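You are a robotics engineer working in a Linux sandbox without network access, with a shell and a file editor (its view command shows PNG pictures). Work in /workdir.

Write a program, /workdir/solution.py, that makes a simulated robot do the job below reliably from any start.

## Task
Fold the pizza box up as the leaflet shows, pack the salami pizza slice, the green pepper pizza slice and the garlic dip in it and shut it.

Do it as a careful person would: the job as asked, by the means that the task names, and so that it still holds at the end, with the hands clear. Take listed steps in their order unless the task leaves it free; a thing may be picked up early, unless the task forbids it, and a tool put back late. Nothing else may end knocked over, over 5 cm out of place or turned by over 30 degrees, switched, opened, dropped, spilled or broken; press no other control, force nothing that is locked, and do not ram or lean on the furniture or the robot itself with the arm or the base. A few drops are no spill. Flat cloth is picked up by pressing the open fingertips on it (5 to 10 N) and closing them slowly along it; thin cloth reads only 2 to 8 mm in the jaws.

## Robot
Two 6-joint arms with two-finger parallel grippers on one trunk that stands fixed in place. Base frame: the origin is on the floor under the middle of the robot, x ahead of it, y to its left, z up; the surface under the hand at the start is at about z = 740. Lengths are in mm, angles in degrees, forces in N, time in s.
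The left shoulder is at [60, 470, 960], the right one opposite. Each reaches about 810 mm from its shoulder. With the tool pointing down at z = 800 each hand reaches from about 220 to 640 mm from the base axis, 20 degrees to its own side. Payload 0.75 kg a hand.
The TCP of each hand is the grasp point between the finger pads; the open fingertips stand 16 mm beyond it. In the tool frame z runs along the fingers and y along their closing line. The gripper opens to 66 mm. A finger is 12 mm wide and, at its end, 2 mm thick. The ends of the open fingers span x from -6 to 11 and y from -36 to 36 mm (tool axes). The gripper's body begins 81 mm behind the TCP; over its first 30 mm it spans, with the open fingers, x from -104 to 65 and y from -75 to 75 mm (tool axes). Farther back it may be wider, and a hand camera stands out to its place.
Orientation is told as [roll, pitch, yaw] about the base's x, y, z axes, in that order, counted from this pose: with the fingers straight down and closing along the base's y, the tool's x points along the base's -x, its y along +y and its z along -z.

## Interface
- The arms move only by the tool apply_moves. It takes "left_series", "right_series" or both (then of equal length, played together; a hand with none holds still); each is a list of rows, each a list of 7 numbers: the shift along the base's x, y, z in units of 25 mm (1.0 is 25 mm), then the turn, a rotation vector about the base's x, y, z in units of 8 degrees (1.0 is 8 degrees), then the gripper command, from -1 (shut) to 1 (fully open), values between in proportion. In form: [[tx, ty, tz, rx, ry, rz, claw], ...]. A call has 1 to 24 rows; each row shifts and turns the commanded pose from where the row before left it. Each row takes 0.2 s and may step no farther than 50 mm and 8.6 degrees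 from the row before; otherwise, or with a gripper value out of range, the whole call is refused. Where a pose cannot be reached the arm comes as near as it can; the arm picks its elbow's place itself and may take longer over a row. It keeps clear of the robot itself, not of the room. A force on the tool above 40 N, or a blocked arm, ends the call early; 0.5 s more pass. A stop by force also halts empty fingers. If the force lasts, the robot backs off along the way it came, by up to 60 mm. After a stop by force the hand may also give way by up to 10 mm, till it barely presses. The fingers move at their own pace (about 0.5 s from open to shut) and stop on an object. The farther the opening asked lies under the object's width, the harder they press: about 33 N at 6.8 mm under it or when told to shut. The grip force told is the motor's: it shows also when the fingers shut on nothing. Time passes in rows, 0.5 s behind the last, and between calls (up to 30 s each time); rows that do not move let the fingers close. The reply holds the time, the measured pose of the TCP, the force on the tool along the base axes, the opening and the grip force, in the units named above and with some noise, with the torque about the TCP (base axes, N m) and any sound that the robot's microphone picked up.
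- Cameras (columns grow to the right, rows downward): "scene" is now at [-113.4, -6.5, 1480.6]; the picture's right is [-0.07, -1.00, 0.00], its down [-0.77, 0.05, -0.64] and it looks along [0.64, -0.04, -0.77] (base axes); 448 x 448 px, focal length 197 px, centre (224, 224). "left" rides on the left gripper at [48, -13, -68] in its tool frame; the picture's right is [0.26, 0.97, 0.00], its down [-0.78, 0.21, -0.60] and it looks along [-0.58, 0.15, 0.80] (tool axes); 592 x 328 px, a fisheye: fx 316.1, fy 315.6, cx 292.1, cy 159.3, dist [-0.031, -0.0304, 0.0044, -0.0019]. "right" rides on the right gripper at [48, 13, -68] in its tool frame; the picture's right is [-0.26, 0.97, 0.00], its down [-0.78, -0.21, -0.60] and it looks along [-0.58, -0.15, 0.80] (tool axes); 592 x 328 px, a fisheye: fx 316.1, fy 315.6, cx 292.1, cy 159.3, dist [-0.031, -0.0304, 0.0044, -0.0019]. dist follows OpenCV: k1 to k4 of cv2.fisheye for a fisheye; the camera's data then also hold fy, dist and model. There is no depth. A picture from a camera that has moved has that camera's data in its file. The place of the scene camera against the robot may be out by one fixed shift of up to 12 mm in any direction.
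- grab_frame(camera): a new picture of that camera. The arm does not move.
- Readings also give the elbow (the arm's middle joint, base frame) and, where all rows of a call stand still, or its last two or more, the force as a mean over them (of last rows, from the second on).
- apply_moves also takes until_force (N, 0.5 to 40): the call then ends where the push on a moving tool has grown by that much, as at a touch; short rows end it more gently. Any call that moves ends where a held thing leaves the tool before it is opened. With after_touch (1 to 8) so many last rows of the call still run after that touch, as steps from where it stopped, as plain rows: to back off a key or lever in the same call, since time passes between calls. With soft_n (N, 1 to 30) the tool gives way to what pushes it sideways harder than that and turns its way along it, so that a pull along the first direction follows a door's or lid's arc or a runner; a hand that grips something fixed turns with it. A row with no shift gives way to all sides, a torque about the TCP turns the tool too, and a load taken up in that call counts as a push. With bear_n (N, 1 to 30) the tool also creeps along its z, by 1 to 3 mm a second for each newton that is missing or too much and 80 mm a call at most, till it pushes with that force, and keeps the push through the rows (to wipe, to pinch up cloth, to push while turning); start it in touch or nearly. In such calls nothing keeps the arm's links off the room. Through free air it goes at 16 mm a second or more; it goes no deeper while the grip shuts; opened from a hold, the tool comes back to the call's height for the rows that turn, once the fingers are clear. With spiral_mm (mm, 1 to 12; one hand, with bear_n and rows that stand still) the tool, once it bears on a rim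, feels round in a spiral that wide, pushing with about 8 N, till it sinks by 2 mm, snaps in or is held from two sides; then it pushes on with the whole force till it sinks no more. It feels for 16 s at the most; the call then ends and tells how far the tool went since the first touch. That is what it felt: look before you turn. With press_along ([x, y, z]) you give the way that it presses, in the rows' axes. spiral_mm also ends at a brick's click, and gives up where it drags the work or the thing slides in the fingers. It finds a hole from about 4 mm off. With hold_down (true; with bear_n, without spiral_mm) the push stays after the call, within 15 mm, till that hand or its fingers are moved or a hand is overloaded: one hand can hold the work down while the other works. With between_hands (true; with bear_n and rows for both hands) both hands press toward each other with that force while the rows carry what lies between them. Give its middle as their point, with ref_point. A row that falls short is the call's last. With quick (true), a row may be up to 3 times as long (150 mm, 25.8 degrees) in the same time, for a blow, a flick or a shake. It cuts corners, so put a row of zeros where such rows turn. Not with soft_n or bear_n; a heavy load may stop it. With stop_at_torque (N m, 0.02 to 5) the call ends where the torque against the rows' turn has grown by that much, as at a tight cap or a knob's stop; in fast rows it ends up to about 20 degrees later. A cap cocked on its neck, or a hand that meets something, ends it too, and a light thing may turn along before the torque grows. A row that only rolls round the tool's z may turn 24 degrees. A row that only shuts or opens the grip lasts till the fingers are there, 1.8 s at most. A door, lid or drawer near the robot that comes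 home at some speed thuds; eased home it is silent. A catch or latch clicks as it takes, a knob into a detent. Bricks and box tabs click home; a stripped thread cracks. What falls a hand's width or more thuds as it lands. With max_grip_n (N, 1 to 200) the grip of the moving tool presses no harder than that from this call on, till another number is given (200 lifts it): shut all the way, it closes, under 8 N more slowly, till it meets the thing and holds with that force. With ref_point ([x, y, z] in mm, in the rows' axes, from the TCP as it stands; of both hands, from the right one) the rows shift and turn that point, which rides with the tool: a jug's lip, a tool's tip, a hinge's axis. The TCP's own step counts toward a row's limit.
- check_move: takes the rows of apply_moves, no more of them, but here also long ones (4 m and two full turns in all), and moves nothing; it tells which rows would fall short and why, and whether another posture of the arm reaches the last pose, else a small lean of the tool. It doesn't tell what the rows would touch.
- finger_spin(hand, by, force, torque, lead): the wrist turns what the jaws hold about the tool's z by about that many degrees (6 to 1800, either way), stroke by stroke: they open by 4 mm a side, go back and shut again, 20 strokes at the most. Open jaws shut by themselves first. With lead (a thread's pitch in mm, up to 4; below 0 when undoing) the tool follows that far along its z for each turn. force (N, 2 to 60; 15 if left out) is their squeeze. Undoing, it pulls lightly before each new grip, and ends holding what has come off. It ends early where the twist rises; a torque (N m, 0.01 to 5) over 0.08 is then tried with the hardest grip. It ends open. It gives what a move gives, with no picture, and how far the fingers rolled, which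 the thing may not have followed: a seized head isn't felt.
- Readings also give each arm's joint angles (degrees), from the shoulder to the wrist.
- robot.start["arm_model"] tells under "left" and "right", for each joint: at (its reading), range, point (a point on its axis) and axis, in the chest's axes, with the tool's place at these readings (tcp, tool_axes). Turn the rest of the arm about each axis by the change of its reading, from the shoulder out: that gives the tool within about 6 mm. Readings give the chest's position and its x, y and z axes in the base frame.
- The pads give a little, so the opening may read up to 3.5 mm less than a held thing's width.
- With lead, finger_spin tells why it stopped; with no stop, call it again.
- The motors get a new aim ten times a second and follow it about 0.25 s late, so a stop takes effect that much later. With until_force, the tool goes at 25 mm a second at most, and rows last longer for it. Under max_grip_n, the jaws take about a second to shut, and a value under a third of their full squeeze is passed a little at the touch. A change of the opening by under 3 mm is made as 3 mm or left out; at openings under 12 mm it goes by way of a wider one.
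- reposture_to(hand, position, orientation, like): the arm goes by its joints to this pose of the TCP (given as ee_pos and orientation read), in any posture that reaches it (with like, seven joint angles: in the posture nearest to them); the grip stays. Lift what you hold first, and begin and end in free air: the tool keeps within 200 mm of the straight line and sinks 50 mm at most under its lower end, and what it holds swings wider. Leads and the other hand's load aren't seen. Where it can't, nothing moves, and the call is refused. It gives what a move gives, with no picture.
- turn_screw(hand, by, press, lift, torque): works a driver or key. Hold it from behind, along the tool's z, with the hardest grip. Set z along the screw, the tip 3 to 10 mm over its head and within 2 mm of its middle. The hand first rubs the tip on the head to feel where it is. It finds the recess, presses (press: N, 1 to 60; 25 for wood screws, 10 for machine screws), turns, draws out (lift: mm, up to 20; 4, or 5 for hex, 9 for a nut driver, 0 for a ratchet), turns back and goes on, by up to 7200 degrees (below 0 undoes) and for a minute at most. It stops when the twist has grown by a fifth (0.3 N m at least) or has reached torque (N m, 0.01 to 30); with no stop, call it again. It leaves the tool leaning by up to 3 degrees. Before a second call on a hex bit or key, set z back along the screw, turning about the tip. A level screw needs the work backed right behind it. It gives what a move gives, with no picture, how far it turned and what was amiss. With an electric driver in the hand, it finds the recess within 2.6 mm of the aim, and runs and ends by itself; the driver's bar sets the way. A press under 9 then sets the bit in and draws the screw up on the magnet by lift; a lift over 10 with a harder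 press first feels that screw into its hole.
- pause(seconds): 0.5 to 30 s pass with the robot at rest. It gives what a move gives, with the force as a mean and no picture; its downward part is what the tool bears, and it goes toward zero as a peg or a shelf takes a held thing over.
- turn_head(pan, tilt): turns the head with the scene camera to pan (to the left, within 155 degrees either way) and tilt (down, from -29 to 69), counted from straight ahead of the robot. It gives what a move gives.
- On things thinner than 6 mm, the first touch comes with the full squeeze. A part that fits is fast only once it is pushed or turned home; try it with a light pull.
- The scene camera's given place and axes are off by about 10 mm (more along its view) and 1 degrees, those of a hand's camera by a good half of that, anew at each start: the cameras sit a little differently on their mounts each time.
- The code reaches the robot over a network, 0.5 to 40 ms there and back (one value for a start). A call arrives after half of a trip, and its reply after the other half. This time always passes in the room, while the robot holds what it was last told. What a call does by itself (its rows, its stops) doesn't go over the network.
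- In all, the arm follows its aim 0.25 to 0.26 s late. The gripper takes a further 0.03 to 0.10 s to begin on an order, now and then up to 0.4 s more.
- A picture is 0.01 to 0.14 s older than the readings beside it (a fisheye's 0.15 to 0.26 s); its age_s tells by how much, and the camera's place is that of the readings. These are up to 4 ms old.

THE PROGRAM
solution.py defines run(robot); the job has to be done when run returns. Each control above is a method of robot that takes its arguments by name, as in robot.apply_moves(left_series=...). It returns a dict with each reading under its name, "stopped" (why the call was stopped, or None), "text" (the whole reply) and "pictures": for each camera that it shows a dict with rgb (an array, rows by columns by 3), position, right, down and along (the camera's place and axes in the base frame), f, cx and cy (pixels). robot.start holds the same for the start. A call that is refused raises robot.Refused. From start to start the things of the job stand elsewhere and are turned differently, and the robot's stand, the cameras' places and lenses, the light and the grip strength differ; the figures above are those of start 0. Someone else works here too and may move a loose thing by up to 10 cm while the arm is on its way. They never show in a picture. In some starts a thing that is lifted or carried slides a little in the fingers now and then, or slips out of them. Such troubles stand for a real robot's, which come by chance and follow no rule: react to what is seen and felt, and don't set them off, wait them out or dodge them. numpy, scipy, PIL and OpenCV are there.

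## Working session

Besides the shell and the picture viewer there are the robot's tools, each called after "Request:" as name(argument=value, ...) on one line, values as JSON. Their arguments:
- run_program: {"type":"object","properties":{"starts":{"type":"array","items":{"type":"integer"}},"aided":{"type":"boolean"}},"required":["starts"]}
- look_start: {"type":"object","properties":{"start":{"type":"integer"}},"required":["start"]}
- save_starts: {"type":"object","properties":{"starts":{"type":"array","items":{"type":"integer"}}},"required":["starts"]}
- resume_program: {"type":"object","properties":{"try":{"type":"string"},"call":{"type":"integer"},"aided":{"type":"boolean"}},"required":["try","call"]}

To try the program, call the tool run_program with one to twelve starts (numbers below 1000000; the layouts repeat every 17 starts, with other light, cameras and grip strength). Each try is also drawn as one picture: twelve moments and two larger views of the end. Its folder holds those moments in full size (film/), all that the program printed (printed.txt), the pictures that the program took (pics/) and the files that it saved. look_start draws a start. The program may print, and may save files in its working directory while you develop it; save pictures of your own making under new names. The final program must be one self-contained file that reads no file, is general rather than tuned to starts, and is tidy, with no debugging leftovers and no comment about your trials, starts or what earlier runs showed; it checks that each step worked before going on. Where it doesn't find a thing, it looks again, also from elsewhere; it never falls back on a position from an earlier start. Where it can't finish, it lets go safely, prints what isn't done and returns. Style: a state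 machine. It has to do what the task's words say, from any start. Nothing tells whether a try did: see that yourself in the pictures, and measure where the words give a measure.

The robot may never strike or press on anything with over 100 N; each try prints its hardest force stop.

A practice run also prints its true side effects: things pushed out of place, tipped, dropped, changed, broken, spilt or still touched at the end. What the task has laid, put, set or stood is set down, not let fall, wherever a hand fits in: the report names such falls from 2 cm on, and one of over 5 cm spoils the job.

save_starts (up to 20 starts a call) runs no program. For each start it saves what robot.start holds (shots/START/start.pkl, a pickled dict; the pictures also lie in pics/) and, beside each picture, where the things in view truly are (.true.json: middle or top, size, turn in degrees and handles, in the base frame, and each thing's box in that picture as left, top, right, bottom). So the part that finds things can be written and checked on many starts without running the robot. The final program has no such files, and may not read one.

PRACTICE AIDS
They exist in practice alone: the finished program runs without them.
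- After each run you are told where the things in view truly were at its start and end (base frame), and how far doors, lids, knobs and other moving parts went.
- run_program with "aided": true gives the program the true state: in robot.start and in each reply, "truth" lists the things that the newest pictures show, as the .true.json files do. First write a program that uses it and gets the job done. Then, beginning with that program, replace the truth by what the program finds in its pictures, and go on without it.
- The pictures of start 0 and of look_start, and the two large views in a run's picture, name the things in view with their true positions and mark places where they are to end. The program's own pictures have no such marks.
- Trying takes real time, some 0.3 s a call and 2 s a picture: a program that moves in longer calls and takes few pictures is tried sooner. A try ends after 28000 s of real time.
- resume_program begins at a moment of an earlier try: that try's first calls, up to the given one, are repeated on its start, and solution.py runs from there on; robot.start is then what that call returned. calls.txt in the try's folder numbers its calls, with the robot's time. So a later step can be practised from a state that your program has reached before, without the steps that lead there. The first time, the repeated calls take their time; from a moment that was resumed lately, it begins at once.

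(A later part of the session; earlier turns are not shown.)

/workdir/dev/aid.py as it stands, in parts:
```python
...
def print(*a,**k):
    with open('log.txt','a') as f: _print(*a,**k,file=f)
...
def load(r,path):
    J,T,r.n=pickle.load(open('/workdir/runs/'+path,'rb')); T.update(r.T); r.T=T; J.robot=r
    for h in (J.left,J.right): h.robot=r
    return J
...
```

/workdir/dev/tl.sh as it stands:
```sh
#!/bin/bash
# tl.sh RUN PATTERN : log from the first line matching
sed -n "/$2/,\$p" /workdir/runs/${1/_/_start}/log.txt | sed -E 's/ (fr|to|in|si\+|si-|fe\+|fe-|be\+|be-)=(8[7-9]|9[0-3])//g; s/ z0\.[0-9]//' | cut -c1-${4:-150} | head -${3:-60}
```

Request:
run_program(starts=[41,43], aided=true)

```text
start 41: the program ran to its end; ended at 114 s after 100 calls; force stops 0; side effects: none; picture: runs/065_start41/film.png
truly, at the start (base frame, mm): pizza box middle [406.0, -88.0, 741.0], turned 3.0 degrees; salami pizza slice middle [542.0, 390.0, 761.0], turned -90.0 degrees; pizza box inside top [406.0, -86.0, 743.0], turned 3.0 degrees; green pepper pizza slice middle [455.0, 389.0, 761.0], turned 90.0 degrees; garlic dip middle [360.0, 390.0, 764.0], turned -90.0 degrees; pizza box left side middle [295.0, -95.0, 741.0], turned to 0.0 degrees (shut 90.0, open 0.0); pizza serving board middle [450.0, 390.0, 746.0], turned -90.0 degrees; pizza box left back ear middle [289.0, 21.0, 741.0], turned to 0.0 degrees (shut 90.0, open 0.0); pizza box back wall middle [399.0, 28.0, 741.0], turned to -0.0 degrees (shut 90.0, open 0.0); pizza box lid flap middle [387.0, 245.0, 741.0], turned to 0.0 degrees (shut 90.0, open 0.0); pizza box right side middle [517.0, -82.0, 741.0], turned to 0.0 degrees (shut 90.0, open 0.0); pizza box front wall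 middle [413.0, -204.0, 741.0], turned to -0.0 degrees (shut 90.0, open 0.0); pizza box right back ear middle [510.0, 34.0, 741.0], turned to 0.0 degrees (shut 90.0, open 0.0); pizza box left front ear middle [302.0, -212.0, 741.0], turned to -0.0 degrees (shut 90.0, open 0.0); pizza box lid middle [393.0, 139.0, 741.0], turned to 0.0 degrees (shut 90.0, open 0.0); pizza box left lid wing middle [292.0, 136.0, 741.0], turned to 0.0 degrees (shut 90.0, open 0.0)
truly, at the end (base frame, mm): pizza box middle [406.0, -88.0, 741.0], turned 3.0 degrees; salami pizza slice middle [540.0, 389.0, 761.0], turned -91.0 degrees; pizza box inside top [406.0, -86.0, 743.0], turned 3.0 degrees; green pepper pizza slice middle [453.0, 389.0, 761.0], turned 90.0 degrees; garlic dip middle [359.0, 390.0, 764.0], turned -89.0 degrees; pizza box back wall middle [399.0, 28.0, 741.0], turned to -0.0 degrees (shut 90.0, open 0.0); pizza serving board middle [450.0, 390.0, 746.0], turned -90.0 degrees; pizza box right back ear middle [510.0, 34.0, 741.0], turned to 0.0 degrees (shut 90.0, open 0.0); pizza box right side middle [517.0, -82.0, 741.0], turned to 0.0 degrees (shut 90.0, open 0.0); pizza box lid flap middle [387.0, 245.0, 741.0], turned to 0.0 degrees (shut 90.0, open 0.0); pizza box left back ear middle [289.0, 21.0, 741.0], turned to 0.0 degrees (shut 90.0, open 0.0); pizza box left side middle [295.0, -95.0, 741.0], turned to 0.0 degrees (shut 90.0, open 0.0); pizza box lid middle [393.0, 139.0, 741.0], turned to 0.0 degrees (shut 90.0, open 0.0); pizza box front wall middle [413.0, -204.0, 741.0], turned to -0.0 degrees (shut 90.0, open 0.0); pizza box right lid wing middle [494.0, 148.0, 741.0], turned to 0.0 degrees (shut 90.0, open 0.0); pizza box right front ear middle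 [524.0, -199.0, 741.0], turned to -0.0 degrees (shut 90.0, open 0.0)
truly, parts that move: pizza box left side turns from 90 (shut) to 0 (open) degrees: 0 at the start, 0 to 0 on the way, 0 at the end; pizza box left back ear turns from 90 (shut) to 0 (open) degrees: 0 at the start, 0 to 0 on the way, 0 at the end; pizza box back wall turns from 90 (shut) to 0 (open) degrees: -0 at the start, -0 to -0 on the way, -0 at the end; pizza box lid flap turns from 90 (shut) to 0 (open) degrees: 0 at the start, 0 to 0 on the way, 0 at the end; pizza box right side turns from 90 (shut) to 0 (open) degrees: 0 at the start, 0 to 0 on the way, 0 at the end; pizza box front wall turns from 90 (shut) to 0 (open) degrees: -0 at the start, -0 to -0 on the way, -0 at the end; pizza box right back ear turns from 90 (shut) to 0 (open) degrees: 0 at the start, 0 to 0 on the way, 0 at the end; pizza box left front ear turns from 90 (shut) to 0 (open) degrees: -0 at the start, -0 to -0 on the way, -0 at the end

start 43: the program ran to its end; ended at 108 s after 91 calls; force stops 0; side effects: pz salami broken; pz pepper broken; picture: runs/065_start43/film.png
truly, at the start (base frame, mm): pizza box middle [322.0, -167.0, 741.0], turned 12.0 degrees; salami pizza slice middle [489.0, 345.0, 761.0], turned -90.0 degrees; pizza box inside top [322.0, -166.0, 743.0], turned 12.0 degrees; green pepper pizza slice middle [402.0, 344.0, 761.0], turned 90.0 degrees; garlic dip middle [307.0, 345.0, 764.0], turned -90.0 degrees; pizza box right back ear middle [408.0, -32.0, 741.0], turned to 0.0 degrees (shut 90.0, open 0.0); pizza box back wall middle [299.0, -53.0, 741.0], turned to -0.0 degrees (shut 90.0, open 0.0); pizza box right lid wing middle [375.0, 79.0, 741.0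], turned to 0.0 degrees (shut 90.0, open 0.0); pizza box lid middle [277.0, 55.0, 741.0], turned to -0.0 degrees (shut 90.0, open 0.0); pizza serving board middle [397.0, 344.0, 746.0], turned -90.0 degrees; pizza box right side middle [431.0, -145.0, 741.0], turned to 0.0 degrees (shut 90.0, open 0.0); pizza box left back ear middle [190.0, -76.0, 741.0], turned to 0.0 degrees (shut 90.0, open 0.0); pizza box left lid wing middle [177.0, 38.0, 741.0], turned to 0.0 degrees (shut 90.0, open 0.0); pizza box lid flap middle [255.0, 160.0, 741.0], turned to 0.0 degrees (shut 90.0, open 0.0); pizza box left side middle [213.0, -190.0, 741.0], turned to -0.0 degrees (shut 90.0, open 0.0); pizza box right front ear middle [455.0, -260.0, 741.0], turned to -0.0 degrees (shut 90.0, open 0.0)
truly, at the end (base frame, mm): pizza box middle [322.0, -167.0, 741.0], turned 12.0 degrees; salami pizza slice middle [489.0, 346.0, 761.0], turned -92.0 degrees; pizza box inside top [322.0, -166.0, 743.0], turned 12.0 degrees; green pepper pizza slice middle [402.0, 343.0, 761.0], turned 90.0 degrees; garlic dip middle [305.0, 346.0, 764.0], turned -90.0 degrees; pizza box back wall middle [299.0, -53.0, 741.0], turned to -0.0 degrees (shut 90.0, open 0.0); pizza serving board middle [397.0, 344.0, 746.0], turned -90.0 degrees; pizza box right back ear middle [408.0, -32.0, 741.0], turned to 0.0 degrees (shut 90.0, open 0.0); pizza box right side middle [431.0, -145.0, 741.0], turned to 0.0 degrees (shut 90.0, open 0.0); pizza box left back ear middle [190.0, -76.0, 741.0], turned to 0.0 degrees (shut 90.0, open 0.0); pizza box left side middle [213.0, -190.0, 741.0], turned to -0.0 degrees (shut 90.0, open 0.0); pizza box lid middle [277.0, 55.0, 741.0], turned to -0.0 degrees (shut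 90.0, open 0.0); pizza box front wall middle [346.0, -281.0, 741.0], turned to -0.0 degrees (shut 90.0, open 0.0); pizza box lid flap middle [255.0, 160.0, 741.0], turned to 0.0 degrees (shut 90.0, open 0.0); pizza box right lid wing middle [375.0, 79.0, 741.0], turned to 0.0 degrees (shut 90.0, open 0.0); pizza box right front ear middle [455.0, -260.0, 741.0], turned to -0.0 degrees (shut 90.0, open 0.0)
truly, parts that move: pizza box right back ear turns from 90 (shut) to 0 (open) degrees: 0 at the start, 0 to 0 on the way, 0 at the end; pizza box back wall turns from 90 (shut) to 0 (open) degrees: -0 at the start, -0 to -0 on the way, -0 at the end; pizza box right lid wing turns from 90 (shut) to 0 (open) degrees: 0 at the start, 0 to 0 on the way, 0 at the end; pizza box lid turns from 90 (shut) to 0 (open) degrees: -0 at the start, -0 to -0 on the way, -0 at the end; pizza box right side turns from 90 (shut) to 0 (open) degrees: 0 at the start, 0 to 0 on the way, 0 at the end; pizza box left back ear turns from 90 (shut) to 0 (open) degrees: 0 at the start, 0 to 0 on the way, 0 at the end; pizza box left lid wing turns from 90 (shut) to 0 (open) degrees: 0 at the start, 0 to 0 on the way, 0 at the end; pizza box lid flap turns from 90 (shut) to 0 (open) degrees: 0 at the start, 0 to 0 on the way, 0 at the end
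```

```bash
cd /workdir && for s in 41 43; do tail -n +5 runs/065_start$s/log.txt | grep -v -E 'seek|hover|back' | cut -c1-120; done; cat src/f_tray.py
```

```text
10 36.0 7.8
  #36 sal up m0.85 tip z69.5 w33/8.2 true uv 157,455 y-4 foot 69 tilt 0 err 0,-2,-2.9,3
  #40 sal moved m0.86 tip z71.1 w33/8.1 true uv 156,452 y-4 foot 70 tilt 0 err 1,-1,-2.1,2
13 36.0 9.7
  #65 gre up m0.77 tip z75.2 w33/11.9 true uv 72,490 y177 foot 71 tilt 1 err 2,1,-0.3,-1
  #69 gre moved m0.77 tip z73.4 w33/12.1 true uv 69,491 y177 foot 69 tilt 1 err 2,2,-0.1,-1
18 49.3 16.6
  #92 gar up m0.88 tip z82.5 w49/16.4 true uv -24,478 y-3 foot 73 tilt 1 err -1,2,-0.9,0
  #96 gar moved m0.88 tip z81.8 w49/16.9 true uv -23,479 y-3 foot 71 tilt 1 err -0,2,0.6,0
END t=114 real=105 406,-88,741 y3 t0 
17 34.5 10.3
  #31 sal up m0.78 tip z72.6 w28/14.6 true uv 264,450 y-14 foot 70 tilt 1
  #35 sal moved m0.78 tip z74.6 w28/14.6 true uv 264,451 y-14 foot 72 tilt 1
23 34.0 11.0
  #57 gre up m0.55 tip z76.8 w23/17.0 true uv 187,500 y168 foot 70 tilt 2
  #61 gre moved m0.54 tip z76.4 w22/18.2 true uv 187,501 y168 foot 68 tilt 2
200 48.8 32.9
  #83 gar up m0.88 tip z83.6 w49/32.5 true uv 91,505 y-13 foot 74 tilt 1 err -1,4,-0.6,0
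  #87 gar moved m0.88 tip z82.1 w49/32.7 true uv 90,506 y-12 foot 72 tilt 2 err 0,5,-0.2,0
END t=108 real=104 322,-167,741 y12 t0 


# ---------------------------------------------------------------- ears and the front wall

def axes_from(fingers, closing):
    """Tool axes with the fingers pointing one way and closing along another."""
    closing = unit(closing - (closing @ fingers) * fingers)
    return np.column_stack([np.cross(closing, fingers), closing, fingers])


def facing(toward, lean):
    """Tool axes that lean away from a level direction, with the camera's side up and the jaws across it."""
    R = axes_from(toward * sin(lean) - UP * cos(lean), np.cross(UP, toward))
    return R if R[:, 0] @ toward > 0 else R @ rot_z(180)


def either_way(hand, poses):
    """The poses, or the same with the hand turned round, whichever suits the arm better."""
    return max(poses, [(p, R @ rot_z(180)) for p, R in poses], key=hand.ease)


def pin_poses(belief, hand, spot, least=20):
    """The way down for a shut hand that leans toward its own shoulder."""
    point = belief.place(vec(*spot, 3))
    back = hand.homeward(point)
    leans = [axes_from(-UP * cos(lean) - back * sin(lean), np.cross(back, UP)) for lean in range(least, 41, 5)]
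    return max(([(point + 75 * UP, R), (point, R)] for R in leans), key=lambda poses: min(11, hand.ease(poses)))


def pin(belief, hand, spot, force, least=20):
    """Press the card to the table."""
    point, R = pin_poses(belief, hand, spot, least)[-1]
    hand.travel(point + 8 * UP, R, width=0).settle(3)
    hand.move(point - UP, force=-3 * UP, rows=2).move(point, force=-force * UP, rows=2).run()


def ear_poses(belief, hand, name, angles):
    side, end = (1 if '+' in name else -1), (1 if 'back' in name else -1)
    poses = []
    for angle in angles:
        R, origin = belief.panel(name, **{name: angle})
        poses.append((origin + R @ vec(side * 118, end * 123, 0), axes_from(-side * R[:, 0], R[:, 2])))
    return either_way(hand, poses)


def fold_ear(belief, hand, name, angle, hold):
    """Take an ear by its faces and turn it well past square, so that it springs back to square."""
    start = belief.angle(name)
    there, back = np.linspace(start, angle, int(abs(angle - start) / 8) + 2), np.linspace(angle, 0.58 * angle, 8)[1:]
    poses = ear_poses(belief, hand, name, np.r_[there, back])
    point, R = poses[0]
    hand.travel(point - 32 * R[:, 2], R, width=30).settle().move(point).settle()
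    hand.move(width=0, rows=4).attempt(max_grip_n=CARD_GRIP)
    hand.note('ear')
    for point, R in poses[1:len(there)]:
        hand.move(point, R, turn=8.2)
    hand.attempt()
    hand.wait(hold)
    hand.note('turned')
    for point, R in poses[len(there):]:
        hand.move(point, R, turn=8.2)
    hand.move(width=22, rows=2).move(point - 32 * R[:, 2]).attempt()


def wall_grip(belief, hand, motion):
    """The hand's poses in that grip on a standing side wall with which it best follows a motion of the box.

    `motion` gives, for the wall on either side, the rotations and origins that the box is to go through.
    The poses end where the arm can follow no farther.
    """
    options = []
    for name, s in (('side+', 1), ('side-', -1)):
        turn, origin = belief.panel(name)
        for v, lean, flip in itertools.product((0, -40, 40), (0, -20, 20), (0, 180)) if belief.angle(name) > 65 else ():
            spot = belief.local(origin + turn @ vec(s * 115, v, 0))
            held = rot_z(-belief.x[38]) @ axes_from(turn @ vec(-s * cos(lean), sin(lean), 0), turn[:, 2]) @ rot_z(flip)
            poses = [(place + R @ spot, R @ held) for R, place in motion(s)]
            margins = [min(25, margin) for margin in hand.margins(poses) if margin > 4]
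            options.append((len(margins), margins[-1:], poses[:len(margins)]))
    return max(options, key=lambda option: option[:2])[2]


def take_wall(hand, poses):
    if len(poses) < 2:
        raise Trouble('no wall of the box is within reach')
    point, R = poses[0]
    hand.travel(point - 40 * R[:, 2], R, width=40, height=90).settle().move(point).settle()
    hand.move(width=0, rows=4).attempt(max_grip_n=CARD_GRIP)


def leave_wall(hand):
    hand.move(width=40, rows=3).move(hand.goal() - 50 * hand.aim[1][:, 2]).attempt()


def carry(belief, hand, way):
    """Slide the box by a side wall along a way of poses, as far as one grip allows."""
    poses = wall_grip(belief, hand, lambda s: [(rot_z(yaw), vec(x, y, belief.x[39])) for x, y, yaw in way])
    take_wall(hand, poses)
    for point, R in poses[1:]:
        hand.move(point, R, turn=8)
    hand.move(rows=2).attempt()
    belief.x[36:39] = way[len(poses) - 1]
    belief.loosen(6, 3)
    leave_wall(hand)


def drag(belief, hand, goal):
    """Slide the flat blank to a place under the fingertips."""
    shift = np.r_[goal[:2] - belief.x[36:38], 0]
    ways = [pin_poses(belief, hand, spot, 0) for spot in ((0, 0), (40, 0), (-40, 0), (0, -50))]
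    point, R = max(ways, key=lambda way: min(10, hand.ease(way + [(way[1][0] + shift, way[1][1])])))[1]
    hand.travel(point + 8 * UP, R, width=40).settle(3).move(point, force=-10 * UP, rows=3)
    hand.move(point + shift, force=-10 * UP + 4 * unit(shift), step=15).move(force=-10 * UP).move(hand.goal() + 70 * UP)
    belief.x[36:38] += 0.8 * shift[:2]
    belief.loosen(8 + norm(shift) / 12, 5)
    hand.run(True)


def tipping(belief, hand):
    """The hand's poses on a side wall with the blank flat, and with that side lifted."""
    def rolled(s):
        turns = [rot_z(belief.x[38]) @ rot_y(-s * angle) for angle in (0, 10)]
        return [(R, belief.place(vec(-s * 105, 0, 0)) + R @ vec(s * 105, 0, 0)) for R in turns]
    return wall_grip(belief, hand, rolled)


class Front:
    """The moves of one hand on the front wall, its top strip and the inner wall."""

    LEAN = 33
    KEYS = [((-205, 2), LEAN), ((-205, 75), LEAN), ((-130, 40), LEAN), ((-110, 70), 28), ((-60, 53), 28), ((-75, 20), -8),
            ((-88, 70), 0)]

    def __init__(self, belief, hand):
        self.belief, self.hand = belief, hand
        self.inward = belief.direction(vec(0, 1, 0))
        options = [belief.direction(axes_from(vec(sin(lean), 0, -cos(lean)), vec(0, way, 0)))
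                   for lean in (0, -8, 8, -16, 16, -24, 24) for way in (1, -1)]
        self.upright = max(options, key=lambda R: min(8, self.ease(R)))
        self.inner = np.sign(self.upright[:, 1] @ self.inward)

    def ease(self, upright):
        return self.hand.ease([(self.belief.place(vec(0, *spot)), rot(self.belief.direction(vec(outward, 0, 0))) @ upright)
                               for spot, outward in self.KEYS])

    def lean(self, outward):
        return rot(self.belief.direction(vec(outward, 0, 0))) @ self.upright

    def touch(self, front, top, inner, lever, off=HALF_CARD):
        turn, origin = self.belief.panel('inner', front=front, top=top, inner=inner)
        return origin + turn @ vec(0, -147.5 - lever, -off)

    def push(self, inward, down):
        return inward * self.inward - down * UP

    def angles(self):
        return vec(*[self.belief.angle(name) for name in ('front', 'top', 'inner')])

    def bear(self, front, top, inner, lever, force, rows=1):
        """Put the outer finger under the plate at these angles; while the plate is flatter than the pad, its end rests on it."""
        slope = front + top + inner
        gap = (45.5 - lever) * math.tan(math.radians(max(0, 90 - self.LEAN - slope)))
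        self.hand.move(self.touch(front, top, inner, lever, HALF_CARD + gap), rows=rows,
                       force=self.push(force * sin(slope), -force * cos(slope)))

    def holding_pose(self):
        return self.belief.place(vec(0, -110, 3)), facing(-self.inward, 35)

    def hold_down(self, helper):
        """The other hand reaches between the ears and presses the front wall to the table."""
        point, R = self.holding_pose()
        helper.travel(point + 12 * UP - 4 * self.inward, R, width=0, height=90).settle(3)
        helper.move(point - UP, force=-3 * UP, rows=2).move(point, force=self.push(-4, 24), rows=2).run()

    def scoop(self, helper):
        """While the other hand tips the blank, the outer finger slips under the end of the inner wall."""
        hand = self.hand
        hand.travel(self.belief.place(vec(0, -208, 9)), self.lean(self.LEAN), at=fingertip(30, -self.inner), width=30).settle(3)
        poses = tipping(self.belief, helper)
        take_wall(helper, poses)
        helper.move(*poses[1], rows=3).run()
        hand.move(self.belief.place(vec(0, -204, 3))).settle().move(self.belief.place(vec(0, -186, 3)), rows=3)
        hand.move(self.belief.place(vec(0, -185, 7))).run()
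        hand.note('under')
        helper.move(*poses[0], rows=3)
        leave_wall(helper)

    def bend_top(self):
        """The outer finger bends the plate up on the crease of the top strip, which has to give before the next one."""
        for top in (12, 18, 25, 33, 42, 52, 62):
            self.bear(0, top, min(12, top / 2), np.interp(top, (10, 60), (37, 26)), 7, rows=2)
        self.hand.run()
        self.hand.note('bent')
        for top in (45, 30, 18):
            self.bear(0, top, 0, 35, 0)
        self.hand.run()

    def raise_wall(self):
        for front, top in ((2, 30), (8, 42), (16, 50), (27, 52), (38, 52), (50, 52), (62, 52), (74, 52), (84, 52)):
            self.bear(front, top, 8, 33, 4, rows=2 if front < 20 else 1)
            if front in (16, 50, 84):
                self.hand.run()
                self.hand.note('raise%d' % front)
        for front, top in ((68, 42), (52, 32), (36, 22)):
            self.bear(front, top, 0, 33, 0)
        self.hand.move(self.hand.goal() - 10 * self.inward).move(self.hand.goal() - 40 * self.hand.aim[1][:, 2]).run()

    def straddle(self, top, inner, lean, down, squeeze, lever=33):
        """The inner fingertip bears on the inner wall while the outer finger backs the front wall."""
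        tip = self.touch(90, top, inner, lever)
        _, v, z = self.belief.local(tip)
        width = (v + 93) / cos(lean) if lean > 0 else (v + 93) * cos(lean) + (z - 50) * sin(lean)
        self.hand.move(tip, self.lean(lean), at=fingertip(width, self.inner), width=max(0, width - squeeze),
                       force=self.push(2, down), rows=2)

    def roll_over(self):
        """The inner finger rolls the inner wall over the ears and down; the outer one backs the front wall."""
        hand, start = self.hand, self.angles()
        hand.travel(self.touch(*start, 32) - 22 * self.inward, self.lean(28), at=fingertip(48, self.inner), width=44,
                    height=110).settle()
        for front, top, inner, lean in ((45, 28, 2, 28), (58, 36, 4, 28), (70, 44, 6, 26), (80, 52, 8, 22),
                                        (85, 62, 10, 18), (87, 74, 11, 14), (88, 86, 12, 10)):
            push, slope = 2 + top / 14, front + top + inner
            hand.move(self.touch(front, top, inner + start[2], 30), self.lean(lean), rows=2,
                      force=self.push(push * sin(slope), -push * cos(slope)))
        hand.attempt(max_grip_n=200)
        hand.note('up')
        for inner, lean, down in ((20, 5, 11), (32, 0, 11), (43, -5, 9), (53, -8, 7)):
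            self.straddle(97, inner, lean, down, 0)
        hand.attempt()
        hand.note('down')

    def roll_again(self):
        """A wall that has sprung open stays curled: the outer finger stands it up, the inner one comes down behind it."""
        def wall(angle):
            turn, origin = self.belief.panel('front', front=angle)
            return origin + turn @ vec(0, -128, -HALF_CARD)

        hand, (front, _, inner) = self.hand, self.angles()
        hand.travel(wall(front) - 15 * self.inward, self.lean(38), at=fingertip(66, -self.inner), width=66, height=110).settle(3)
        for angle in np.linspace(front, 90, 6):
            hand.move(wall(angle), force=self.push(2, 0))
        hand.attempt(max_grip_n=200)
        hand.note('up')
        for top, lean, down in ((62, 25, 3), (74, 15, 7), (86, 4, 9), (97, -8, 7)):
            self.straddle(top, min(inner, 53), lean, down, 0)
        hand.attempt()
        hand.note('down')

    def tuck(self):
        """The jaws bring the inner wall home; if its tabs jam on the floor, they take it again lower down."""
        hand = self.hand
        for top, inner, lean, down in ((92, 68, -6, 2), (84, 82, -2, 0), (78, 94, 2, 0), (76, 104, 6, 0)):
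            self.straddle(top, inner, lean, down, 9)
            hand.attempt()
            hand.note('in%d' % inner)
        for lever in (41, 43):
            if hand.opening() > 10:
                self.straddle(84, 86, -2, 0, -5)
                self.straddle(84, 86, -5, 0, -5, lever)
                for top, inner, lean in ((84, 86, -5), (78, 96, 1), (76, 104, 7)):
                    self.straddle(top, inner, lean, 0, 14, lever)
                    hand.attempt()
                    hand.note('again%d' % inner)
        self.straddle(90, 90, 0, 5, 9)
        hand.attempt()
        hand.note('home')
        hand.move(at=TIP, width=30, rows=2).move(hand.goal() + 60 * UP).attempt()
```

```bash
cd /workdir && grep -h -B1 -E 'gar in box m0.[6-9]' runs/063_start{38,41,43}/log.txt | grep -E 'gar in' | cut -c1-130; grep -E 'look l' runs/063_start38/log.txt | tail -3; cat > dev/calls.py <<'E'
import sys,pickle,numpy as np
np.set_printoptions(precision=0,suppress=True,linewidth=200)
run,a,b=sys.argv[1],int(sys.argv[2]),int(sys.argv[3]); n,s=run.split('_')
for name,kw,q in pickle.load(open('/workdir/runs/%s_start%s/log.pkl'%(n,s),'rb')):
    if a<=q.get('n',-1)<=b:
        h='left' if 'left_series' in kw else 'right' if 'right_series' in kw else None
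        if h is None: print(q['n'],name); continue
        rows=np.array(kw[h+'_series'])
        print(q['n'],h[0],len(rows),'d',rows[:,:3].sum(0)*25,'p',np.array(q[h+'_ee_pos']),'F',np.array(q[h+'_wrist_force']),'w%.0f/%.0f'%(q[h+'_opening'],q[h+'_finger_force']),'q',np.array(q[h+'_joint angles'])[[0,1,3,4,5,6]])
E
python3 dev/calls.py 063_41 626 632; python3 dev/calls.py 063_38 1005 1011
```

```text
  #948 gar in box m0.92 tip z132.5 w66/0.1 true uv 8,38 y159 foot 3 tilt 0 err 7,10,8.5,0
  #981 gar in box m0.93 tip z136.9 w66/0.1 true uv 6,43 y158 foot 3 tilt 0 err 7,11,8.9,0
  #1022 gar in box m0.93 tip z135.4 w66/0.1 true uv 3,44 y158 foot 3 tilt 0 err 6,12,10.0,0
  #1059 gar in box m0.92 tip z135.9 w66/0.0 true uv 7,46 y157 foot 3 tilt 0 err 7,12,9.5,0
  #1099 gar in box m0.93 tip z137.1 w66/0.0 true uv 8,43 y156 foot 3 tilt 0 err 7,12,9.5,0
  #1136 gar in box m0.93 tip z139.0 w66/0.0 true uv 4,43 y155 foot 3 tilt 0 err 6,13,10.0,0
  #672 gar in box m0.94 tip z138.2 w66/0.2 true uv 1,46 y136 foot 3 tilt 0 err 5,9,8.8,0
  #606 gar in box m0.92 tip z135.3 w66/0.0 true uv -3,51 y151 foot 3 tilt 0 err 3,7,9.5,0
 #1059 look l n146 1.00 s0.6 at 394,27,180 off 7,2,-0.7 z0.8 
 #1099 look l n146 1.00 s0.4 at 394,27,180 off 7,2,-0.7 z0.8 
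 #1136 look l n148 1.00 s0.4 at 394,27,180 off 7,2,-0.7 z0.8 
626 l 1 d [0. 0. 0.] p [356. 392. 776.] F [1. 1. 1.] w48/6 q [  15.   18.  128.   -2.   36. -118.]
627 l 18 d [  30. -410.   68.] p [384. -15. 834.] F [-2.  3. -0.] w48/6 q [  57.   61.   32.   -2.   89. -118.]
628 l 1 d [11.  6. -1.] p [393. -10. 834.] F [-5.  8.  0.] w48/7 q [  56.   62.   32.   -3.   89. -118.]
629 l 19 d [-37. 405. -73.] p [362. 391. 773.] F [-0. -0.  7.] w48/6 q [  16.   19.  127.   -2.   36. -117.]
630 r 2 d [0. 0. 0.] p [ 399. -313.  948.] F [2. 0. 2.] w66/0 q [ 26.   6. 104.  -2.  70. -65.]
631 r 14 d [ -90. -250.    3.] p [ 307. -559.  947.] F [ 6. -2.  1.] w66/0 q [-19. -13. 127.  -2.  67. -20.]
632 l 2 d [0. 0. 0.] p [362. 391. 771.] F [ 0. -0.  2.] w60/0 q [  16.   20.  127.   -2.   36. -117.]
1005 l 1 d [0. 0. 0.] p [385. -13. 770.] F [-8. 12.  1.] w50/6 q [  58.   66.   36.   -4.   82. -125.]
1006 l 8 d [ 4.  5. 62.] p [383. -11. 824.] F [ 0.  1. -1.] w50/6 q [  58.   62.   34.   -4.   88. -125.]
1007 l 1 d [ 3. -1.  8.] p [387. -15. 838.] F [-8. 11. -0.] w50/7 q [  58.   62.   31.   -5.   90. -124.]
1008 l 7 d [ -3.   2. -78.] p [388. -14. 769.] F [-0. -1.  5.] w50/6 q [  57.   67.   34.   -4.   82. -124.]
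1009 r 2 d [0. 0. 0.] p [ 393. -314.  952.] F [ 4.  2. -1.] w66/0 q [ 27.   6. 104.  -4.  72. -64.]
1010 r 14 d [ -85. -252.    1.] p [ 309. -565.  958.] F [ 5. -2.  1.] w66/0 q [-18. -13. 125.  -4.  69. -18.]
1011 l 2 d [0. 0. 0.] p [387. -14. 766.] F [ 1. -2.  2.] w62/0 q [  57.   67.   34.   -4.   82. -124.]
```

```bash
cd /workdir && cat dev/mont.py | head -20; grep -E 'gar seek' runs/063_start45/log.txt | head -12 | cut -c1-110
```

```text
import sys,glob
from PIL import Image, ImageDraw
def mont(fs,out='/tmp/a.png',cols=3,scale=1.0,rot=True):
    ims=[]
    for f in fs:
        im=Image.open(f).convert('RGB')
        if rot and im.size[0]==592: im=im.rotate(180)
        elif im.size==(448,448): im=im.crop((0,40,448,288)).resize((592,328),Image.LANCZOS)
        im=im.resize((int(im.size[0]*scale),int(im.size[1]*scale)),Image.LANCZOS)
        ImageDraw.Draw(im).text((30,3),f.split('/')[-1],fill=(255,0,0))
        ims.append(im)
    w,h=ims[0].size
    W=Image.new('RGB',(w*min(cols,len(ims)),h*((len(ims)+cols-1)//cols)))
    for j,im in enumerate(ims): W.paste(im,((j%cols)*w,(j//cols)*h))
    W.save(out)
if __name__=='__main__':
    mont(sys.argv[3:],cols=int(sys.argv[1]),scale=float(sys.argv[2]))
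  #687 gar seek m0.93 tip z131.4 w66/0.0 true uv -48,-299 y179 foot 12 tilt 0 err 7,-2,5.7,0
  #723 gar seek m0.95 tip z129.0 w66/0.1 true uv -43,-321 y-175 foot 12 tilt 0 err 2,-0,4.4,0
  #754 gar seek m0.66 tip z129.1 w66/0.0 true uv -86,-252 y7 foot 12 tilt 180
  #757 gar seek m0.64 tip z131.8 w66/0.1 true uv -86,-252 y7 foot 12 tilt 180
  #760 gar seek m0.65 tip z128.1 w66/0.0 true uv -86,-252 y7 foot 12 tilt 180
  #763 gar seek m0.69 tip z129.7 w66/0.0 true uv -86,-252 y7 foot 12 tilt 180
  #766 gar seek m0.67 tip z127.4 w66/0.1 true uv -86,-252 y7 foot 12 tilt 180
  #769 gar seek m0.45 tip z133.9 w66/0.1 true uv -86,-252 y7 foot 12 tilt 180
  #772 gar seek m0.68 tip z129.2 w66/0.1 true uv -86,-252 y7 foot 12 tilt 180
  #775 gar seek m0.74 tip z129.8 w66/0.0 true uv -86,-252 y7 foot 12 tilt 180
  #778 gar seek m0.44 tip z132.4 w66/0.0 true uv -86,-252 y7 foot 12 tilt 180
  #781 gar seek m0.32 tip z130.7 w66/0.1 true uv -86,-252 y7 foot 12 tilt 180
```

```bash
cd /workdir && dev/tl.sh 063_45 'fold_sides CK 13' 42 130; cat src/e_flap.py
```

```text
== fold_sides CK 13 t=21 485,-262,741 y7 t0 
== crease side+ CK 13 t=21 485,-262,741 y7 t0 
 #16 look r n73 1.00 s0.7 at 486,-266,7 off 1,-4,-0.4 z-0.0 
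 #22 look r n83 1.00 s0.7 at 427,-204,4 off 1,-4,0.5 z-0.0 
 #26 look l n107 1.00 s0.9 at 427,-202,4 off 1,-2,0.2 
 #33 look r n85 1.00 s0.6 at 428,-201,4 off 2,-1,0.4 
  #38 side+ edge i-22,10 o43,2 F2,8 w66/0 a-0
  #39 side+ pinch i-20,4 o46,2 F22,5 w66/0 a-0
  #40 side+ t0 i-16,2 o42,3 F11,15 w58/0 a-0
  #41 side+ top i-20,4 o15,35 F9,11 w47/0 a-0
 #45 look r n86 1.00 s0.9 at 429,-200,4 off 3,1,0.5 si+=-2~2(0)
  #50 side+ edge i-18,6 o48,-1 F2,16 w66/1 a-0
  #51 side+ pinch i-17,2 o49,-1 F24,21 w66/1 a0
  #52 side+ t0 i-17,2 o49,3 F17,15 w66/15 a5
  #53 side+ top i-13,4 o21,34 F14,14 w46/0 a15
 #57 look r n82 1.00 s1.7 at 426,-200,4 off 3,1,-0.1 si+=14~2(15)
  #62 side+ pinch i-17,2 o47,1 F27,9 w64/17 a15
  #63 side+ top69/42/54 i-10,6 o21,34 F13,13 w42/11 a60
#64 STOP stopped in row 2 (right hand): the force on the tool passed its limit at 40 N (the reading
 #68 look r n79 1.00 s1.7 at 413,-203,1 off 3,-1,0.2 si+=26~3(26)
fold_sides: the right hand is held up
 #80 look r n83 1.00 s1.8 at 405,-184,2 off 4,-1,0.4 z-0.0 si+=30~3(26)
== fold_sides CK 80 t=114 401,-183,741 y2 t0 si+=26
== crease side+ CK 80 t=114 401,-183,741 y2 t0 si+=26
 #84 look l n93 1.00 s1.1 at 404,-183,2 off 3,-0,0.4 z-0.1 
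 #90 look r n78 1.00 s0.4 at 404,-184,2 off 2,-1,0.3 z-0.1 
fold_sides: the right hand is held up
 #104 look r n88 1.00 s0.8 at 392,-166,4 off 1,-1,0.6 z-0.0 si+=26~2(26)
== fold_sides CK 104 t=152 391,-165,742 y3 t0 si+=26
== crease side+ CK 104 t=152 391,-165,742 y3 t0 si+=26
 #107 look r n78 1.00 s0.3 at 392,-166,4 off 1,-1,0.7 z-0.0 
 #115 look r n79 1.00 s0.4 at 405,-196,4 off 1,-1,-0.2 z-0.1 
 #119 look l n103 1.00 s0.4 at 406,-195,4 off 2,-0,-0.2 z-0.1 
 #125 look r n78 1.00 s0.4 at 406,-195,4 off 2,0,-0.3 z-0.1 
  #130 side+ pinch i-21,2 o42,1 F25,10 w64/16 a26
  #134 side+ top131/42/14 i-12,8 o-11,10 F19,11 w2/33 a134
 #138 look r n69 0.99 s1.9 at 404,-194,3 off 7,2,0.9 z-0.1 si+=73~1(68)
  #145 side+ over i-97,31 o-31,26 F12,8 w66/0 a138
  #146 side+ held i-99,29 o-33,24 F9,6 w66/0 a142
 #150 look r n60 1.00 s0.8 at 403,-194,2 off 6,2,0.5 z-0.1~1(85)
== crease side- CK 150 t=239 397,-196,742 y2 t0 si+=85
 #154 look r n72 1.00 s2.2 at 401,-195,2 off 5,1,0.0 z-0.1 


# ---------------------------------------------------------------- folding a flap whose parent lies on the table

CARD_GRIP = 24
EDGE_GRIP = 16
MOST_TILT = 42
PIN_FORCE = 24


def fingertip(width, side):
    return vec(2.6, side * width / 2, 16)


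class Flap:
    """The moves of one hand on one flap. Places are given outward from the crease and up from the table."""

    SHAPES = {'side+': ((86.5, 0), 49), 'side-': ((-86.5, 0), 49),
              'wing+': ((82, 240), 40), 'wing-': ((-82, 240), 40), 'flap': ((0, 313.6), 40)}

    def __init__(self, belief, hand, name):
        self.belief, self.hand, self.name = belief, hand, name
        self.lever = 23
        self.out = vec(*PANELS[name][2], 0)
        self.axis = np.cross(self.out, UP)
        middle, self.length = self.SHAPES[name]
        self.middle = vec(*middle, 0)
        camera = self.axis * (1 if belief.direction(self.axis) @ hand.homeward(self.place(0, 0)) > 0 else -1)
        self.upright = np.column_stack([camera, np.cross(camera, UP), -UP])
        self.outer = float(np.sign(self.upright[:, 1] @ self.out))

    def angle(self):
        return self.belief.angle(self.name)

    def place(self, out, up):
        return self.belief.place(self.middle + self.out * out + UP * up)

    def along(self, angle, distance, off=0.0):
        """A point of the flap at this angle; `off` is counted toward its outer face."""
        return self.place(distance * cos(angle) + off * sin(angle), HALF_CARD + distance * sin(angle) - off * cos(angle))

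    def tilted(self, inward):
        return self.belief.direction(rot(self.axis * inward) @ self.upright)

    def push(self, down, inward=0.0):
        return -down * UP - inward * self.belief.direction(self.out)

    def edge(self, angle):
        return vec(self.length * cos(angle) + HALF_CARD * sin(angle),
                   HALF_CARD + self.length * sin(angle) - HALF_CARD * cos(angle))

    def hover(self, out=15):
        return self.place(out, 80), self.tilted(0)

    def ease(self):
        return self.hand.ease([(self.place(-70, 10), self.tilted(-4)), self.hover(), (self.place(self.length - 26, 3), self.tilted(-6))]
                              + [(self.place(out, tilt / 2), self.tilted(tilt))
                                 for out, tilt in ((15, 12), (10, 22), (5, 30), (0, 36), (0, MOST_TILT), (-25, MOST_TILT))])

    def crack(self):
        """The outer finger bears on the flat flap's edge and rolls it up round the inner fingertip."""
        hand, length, width = self.hand, self.length, 65
        outer, inside = fingertip(width, self.outer), width - length
        hand.move(self.place(length + 6, 7), self.tilted(-6), at=outer, width=width).settle()
        hand.move(self.place(length + 5, 0), force=self.push(2), rows=2)
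        for down in (2, -4, -10):
            hand.move(self.place(length, 0), force=self.push(down, 9), rows=3).run()
            self.note('edge')
            gap = (hand.point() - hand.goal()) @ self.belief.direction(self.out)
            if gap < 2:
                break
        slid = min(gap, 0)
        self.middle = self.middle + slid * self.out
        hand.move(self.place(length, 0), self.tilted(-4), force=self.push(10, 8))
        hand.move(R=self.tilted(-2.6), force=self.push(22, 7), rows=2).run()
        self.note('pinch')
        for angle in (4, 8, 13, 19, 26, 33, 40, 46, 52, 58, 64, 70):
            span = self.edge(angle) + vec(inside, -3)
            tilt = bearing(span)
            if tilt < MOST_TILT + 2:
                hand.move(self.place(-inside, 3), self.tilted(tilt), at=fingertip(norm(span), -self.outer),
                          width=norm(span) - 6 - tilt / 12, force=self.push(PIN_FORCE, 6))
                if angle == 4:
                    hand.attempt(max_grip_n=EDGE_GRIP)
                    self.note('t%.0f' % tilt)
        hand.attempt(max_grip_n=EDGE_GRIP)
        self.note('top')
        self.middle = self.middle - slid * self.out
        self.let_go(MOST_TILT)

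    def let_go(self, tilt):
        hand, width = self.hand, self.hand.opening()
        pin = hand.point(fingertip(width, -self.outer))
        for k in (1, 2, 3, 4):
            wide = width + (66 - width) * k / 4
            hand.move(pin + max(0, k - 2) * 3 * UP, self.tilted(tilt * (1 - k / 4)), at=fingertip(wide, -self.outer),
                      width=wide, force=self.push(max(0, 15 - 5 * k)), turn=8)
        hand.move(hand.goal() + 55 * UP).attempt()

    def pinch_raised(self):
        """The inner fingertip pins the card, then the outer finger closes on the flap's raised edge."""
        hand, (out, up) = self.hand, self.edge(self.angle())
        inside, clear = min(62 - out + 0.1 * up, self.length + 3), min(59 - max(out, 0), self.length + 3)
        pin, width = fingertip(66, -self.outer), inside + out - 0.1 * up
        hand.move(self.place(-clear, up + 10), self.tilted(-1), at=pin, width=66).settle()
        hand.move(self.place(-clear, 9)).move(self.place(-inside, 8)).settle()
        hand.move(self.place(-inside, 2), force=self.push(3), rows=2).move(force=self.push(3))
        hand.move(self.place(-inside, 3), force=self.push(PIN_FORCE - 2), rows=2)
        hand.move(self.place(-inside, 3), at=fingertip(width, -self.outer), width=width - (5 if up < 35 else 2),
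                  force=self.push(PIN_FORCE, 4), rows=3)
        hand.run(max_grip_n=EDGE_GRIP)
        return inside

    def path(self, inside, start, end):
        """Angles of the flap, with the tilt and the opening that bring it there while the inner tip stays put."""
        first, steps = max(0.0, self.edge(start)[1] - 3), []
        for angle in np.arange(start + 1, end + 1):
            height = min(first, max(self.length - self.lever, first - 0.45 * (angle - start)))
            span = self.edge(angle) + vec(inside, -3)
            tilt = math.degrees(math.atan2(span[1], span[0]) - math.asin(min(1, height / norm(span))))
            tilt = float(np.clip(tilt, 0, MOST_TILT))
            width = span @ vec(cos(tilt), sin(tilt)) - 0.1 * height
            if angle > 90 + tilt or (steps and steps[-1][0] > 90 + steps[-1][1]):
                span = self.edge(angle) - height * vec(cos(angle), sin(angle)) + vec(inside, -3)
                tilt, width = bearing(span), norm(span)
                if tilt > MOST_TILT or (self.edge(angle) + vec(inside, -3)) @ vec(cos(tilt), sin(tilt)) < 1:
                    break
            steps.append((angle, tilt, width))
            if tilt >= MOST_TILT and angle - tilt < 40:
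                break
        return steps

    def sweep(self, end):
        """Pin the card with the inner fingertip and bend the flap with the outer finger, toward this angle."""
        hand, start = self.hand, self.angle()
        inside = self.pinch_raised()
        self.note('pinch')
        pin = self.place(-inside, 3)
        steps, last = self.path(inside, start, end), (start, 0, hand.opening())
        grip = EDGE_GRIP if start < 50 else CARD_GRIP
        for step in steps:
            angle, tilt, width = step
            if step is steps[-1] or abs(tilt - last[1]) > 5 or last[2] - width > 3.5 or angle - last[0] > 9:
                wedged = float(np.clip((55 - angle + tilt) / 13, 0, 1))
                hand.move(pin, self.tilted(tilt), at=fingertip(width - 1, -self.outer),
                          width=max(0, width - 4 - 12 * wedged) if width > 16 else 0,
                          force=self.push(PIN_FORCE, 3 + 3 * wedged))
                last = step
                if tilt >= MOST_TILT and len(hand.queue) >= 3 and step is not steps[-1]:
                    if not hand.attempt(max_grip_n=grip) or hand.opening() > width + 3:
                        break
                    grip = CARD_GRIP
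        if hand.queue:
            hand.attempt(max_grip_n=grip)
        self.note('top%.0f/%.0f/%.0f' % last)
        self.let_go(last[1])

    def press_over(self, end, hold):
        """While the other hand holds the card, the outer fingertip bends the standing flap over to this angle."""
        hand, start, lever = self.hand, self.angle(), self.length - 9
        tip = fingertip(66, self.outer)

        def lean_on(angle, force):
            hand.move(self.along(angle, lever, HALF_CARD), force=self.push(2 - force * cos(angle), force * sin(angle)))

        clear = self.edge(start)[0] + 9
        hand.move(self.place(clear, self.length + 15), self.tilted(-4), at=tip, width=66).settle()
        hand.move(self.place(clear, lever * sin(start))).settle()
        for angle in np.linspace(start, end, int((end - start) / 7) + 2):
            force = min(6.0, (angle - start) / 9) + np.clip((angle - 130) / 3, 0, 6 if 'side' in self.name else 0)
            lean_on(angle, force)
        hand.attempt()
        self.note('over')
        for _ in range(4):
            point = self.belief.local(hand.point()) - self.middle
            short = end + 2 - math.degrees(math.atan2(point[2] - HALF_CARD, point @ self.out)) % 360
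            if short < 2 or force > 18:
                break
            force += min(5.0, short / 4 + 1)
            lean_on(end, force)
            hand.move(force=hand.force).attempt()
            self.note('more')
        hand.wait(hold)
        self.note('held')
        for angle in np.linspace(end, 85, 5)[1:]:
            hand.move(self.along(angle, lever, HALF_CARD))
        hand.move(self.place(15, lever)).move(self.place(15, self.length + 25)).attempt()
```

```bash
cd /workdir && python3 dev/calls.py 063_45 91 101; echo; dev/tl.sh 063_34 '#41[0-9] look' 12 130; python3 dev/calls.py 063_34 430 436
```

```text
91 r 2 d [ 14.  -7. -53.] p [ 509. -178.  788.] F [-7. -5.  1.] w66/0 q [ 33.  49.  66.   1.  66. -59.]
92 r 1 d [-7.  4.  9.] p [ 509. -178.  788.] F [ 8.  4. -2.] w66/0 q [ 33.  49.  66.   1.  66. -59.]
93 r 1 d [-2.  0.  2.] p [ 506. -177.  788.] F [ 6.  4. -3.] w66/0 q [ 33.  49.  66.   1.  67. -59.]
94 r 2 d [ -3.   1. -25.] p [ 504. -178.  771.] F [ 5.  3. -0.] w66/0 q [ 33.  50.  68.   1.  63. -59.]
95 r 1 d [ -2.   0. -14.] p [ 500. -179.  760.] F [-8. -4.  1.] w66/0 q [ 33.  51.  68.   1.  63. -59.]
96 r 2 d [0. 0. 0.] p [ 500. -179.  760.] F [-7. -6.  2.] w66/0 q [ 33.  51.  68.   1.  63. -59.]
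97 r 19 d [-195. -385.  184.] p [ 310. -555.  945.] F [ 5. -2.  0.] w66/0 q [-19. -13. 127.   0.  67. -19.]
98 l 2 d [0. 0. 0.] p [391.  36. 759.] F [ 2. -2. 27.] w10/0 q [53. 43. 87. -2. 30. -1.]
99 l 22 d [-88. 536. 186.] p [288. 588. 903.] F [ 5.  2. -0.] w66/0 q [-23.  -5. 129.  -6.  64. -23.]
100 turn_head
101 grab_frame

 #416 look r n73 0.89 s1.2 at 419,-18,173 off -0,1,0.7 z-0.2 wi-=1~4(5)
  #419 wing- edge i-26,6 o38,-1 F-1,13 w64/3 a5
  #420 wing- pinch i-25,2 o40,-2 F22,11 w64/2 a5
  #421 wing- t-0 i-22,1 o39,1 F11,12 w61/7 a8
  #422 wing- top i-21,3 o13,33 F18,10 w45/6 a61
 #426 look r n78 0.99 s1.4 at 416,-18,170 off -2,2,0.5 z-0.2 wi-=18~5(27)
 #429 look r n53 0.98 s0.9 at 416,-19,171 off -2,1,0.9 z-0.1 
crease_lid: the right hand is held up
 #442 look r n75 1.00 s1.2 at 401,1,171 off -1,0,0.3 z-0.1 wi-=70~8(27)
== crease_lid CK 442 t=816 402,1,741 y171 t0 to=94 in=85 wi+=90 wi-=27
== crease wing- CK 442 t=816 402,1,741 y171 t0 to=94 in=85 wi+=90 wi-=27
 #446 look l n64 1.00 s0.5 at 401,2,171 off -1,1,0.3 z-0.1 wi-=25~6(27)
430 r 3 d [ 56. -11. -63.] p [ 470. -272.  783.] F [-6. -2.  1.] w64/0 q [ 25.  36.  92.   3.  53. -55.]
431 r 2 d [-7.  4. -9.] p [ 469. -270.  771.] F [ 4.  1. -0.] w64/0 q [ 25.  37.  93.   3.  50. -55.]
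432 r 1 d [ -7.  -2. -16.] p [ 464. -271.  761.] F [-1. -1.  2.] w64/0 q [ 25.  38.  94.   3.  50. -55.]
433 r 2 d [0. 0. 0.] p [ 464. -270.  761.] F [1. 0. 1.] w64/0 q [ 25.  38.  94.   3.  50. -55.]
434 r 17 d [-161. -290.  190.] p [ 303. -554.  949.] F [ 5. -1.  1.] w64/0 q [-21. -14. 127.   2.  68. -21.]
435 l 2 d [0. 0. 0.] p [411. -34. 762.] F [ 1. -2. 26.] w10/0 q [55. 54. 64. -1. 42.  1.]
436 l 24 d [-75. 589. 181.] p [320. 573. 897.] F [ 5.  1. -1.] w66/0 q [-19.  -2. 126.  -4.  62. -19.]
```

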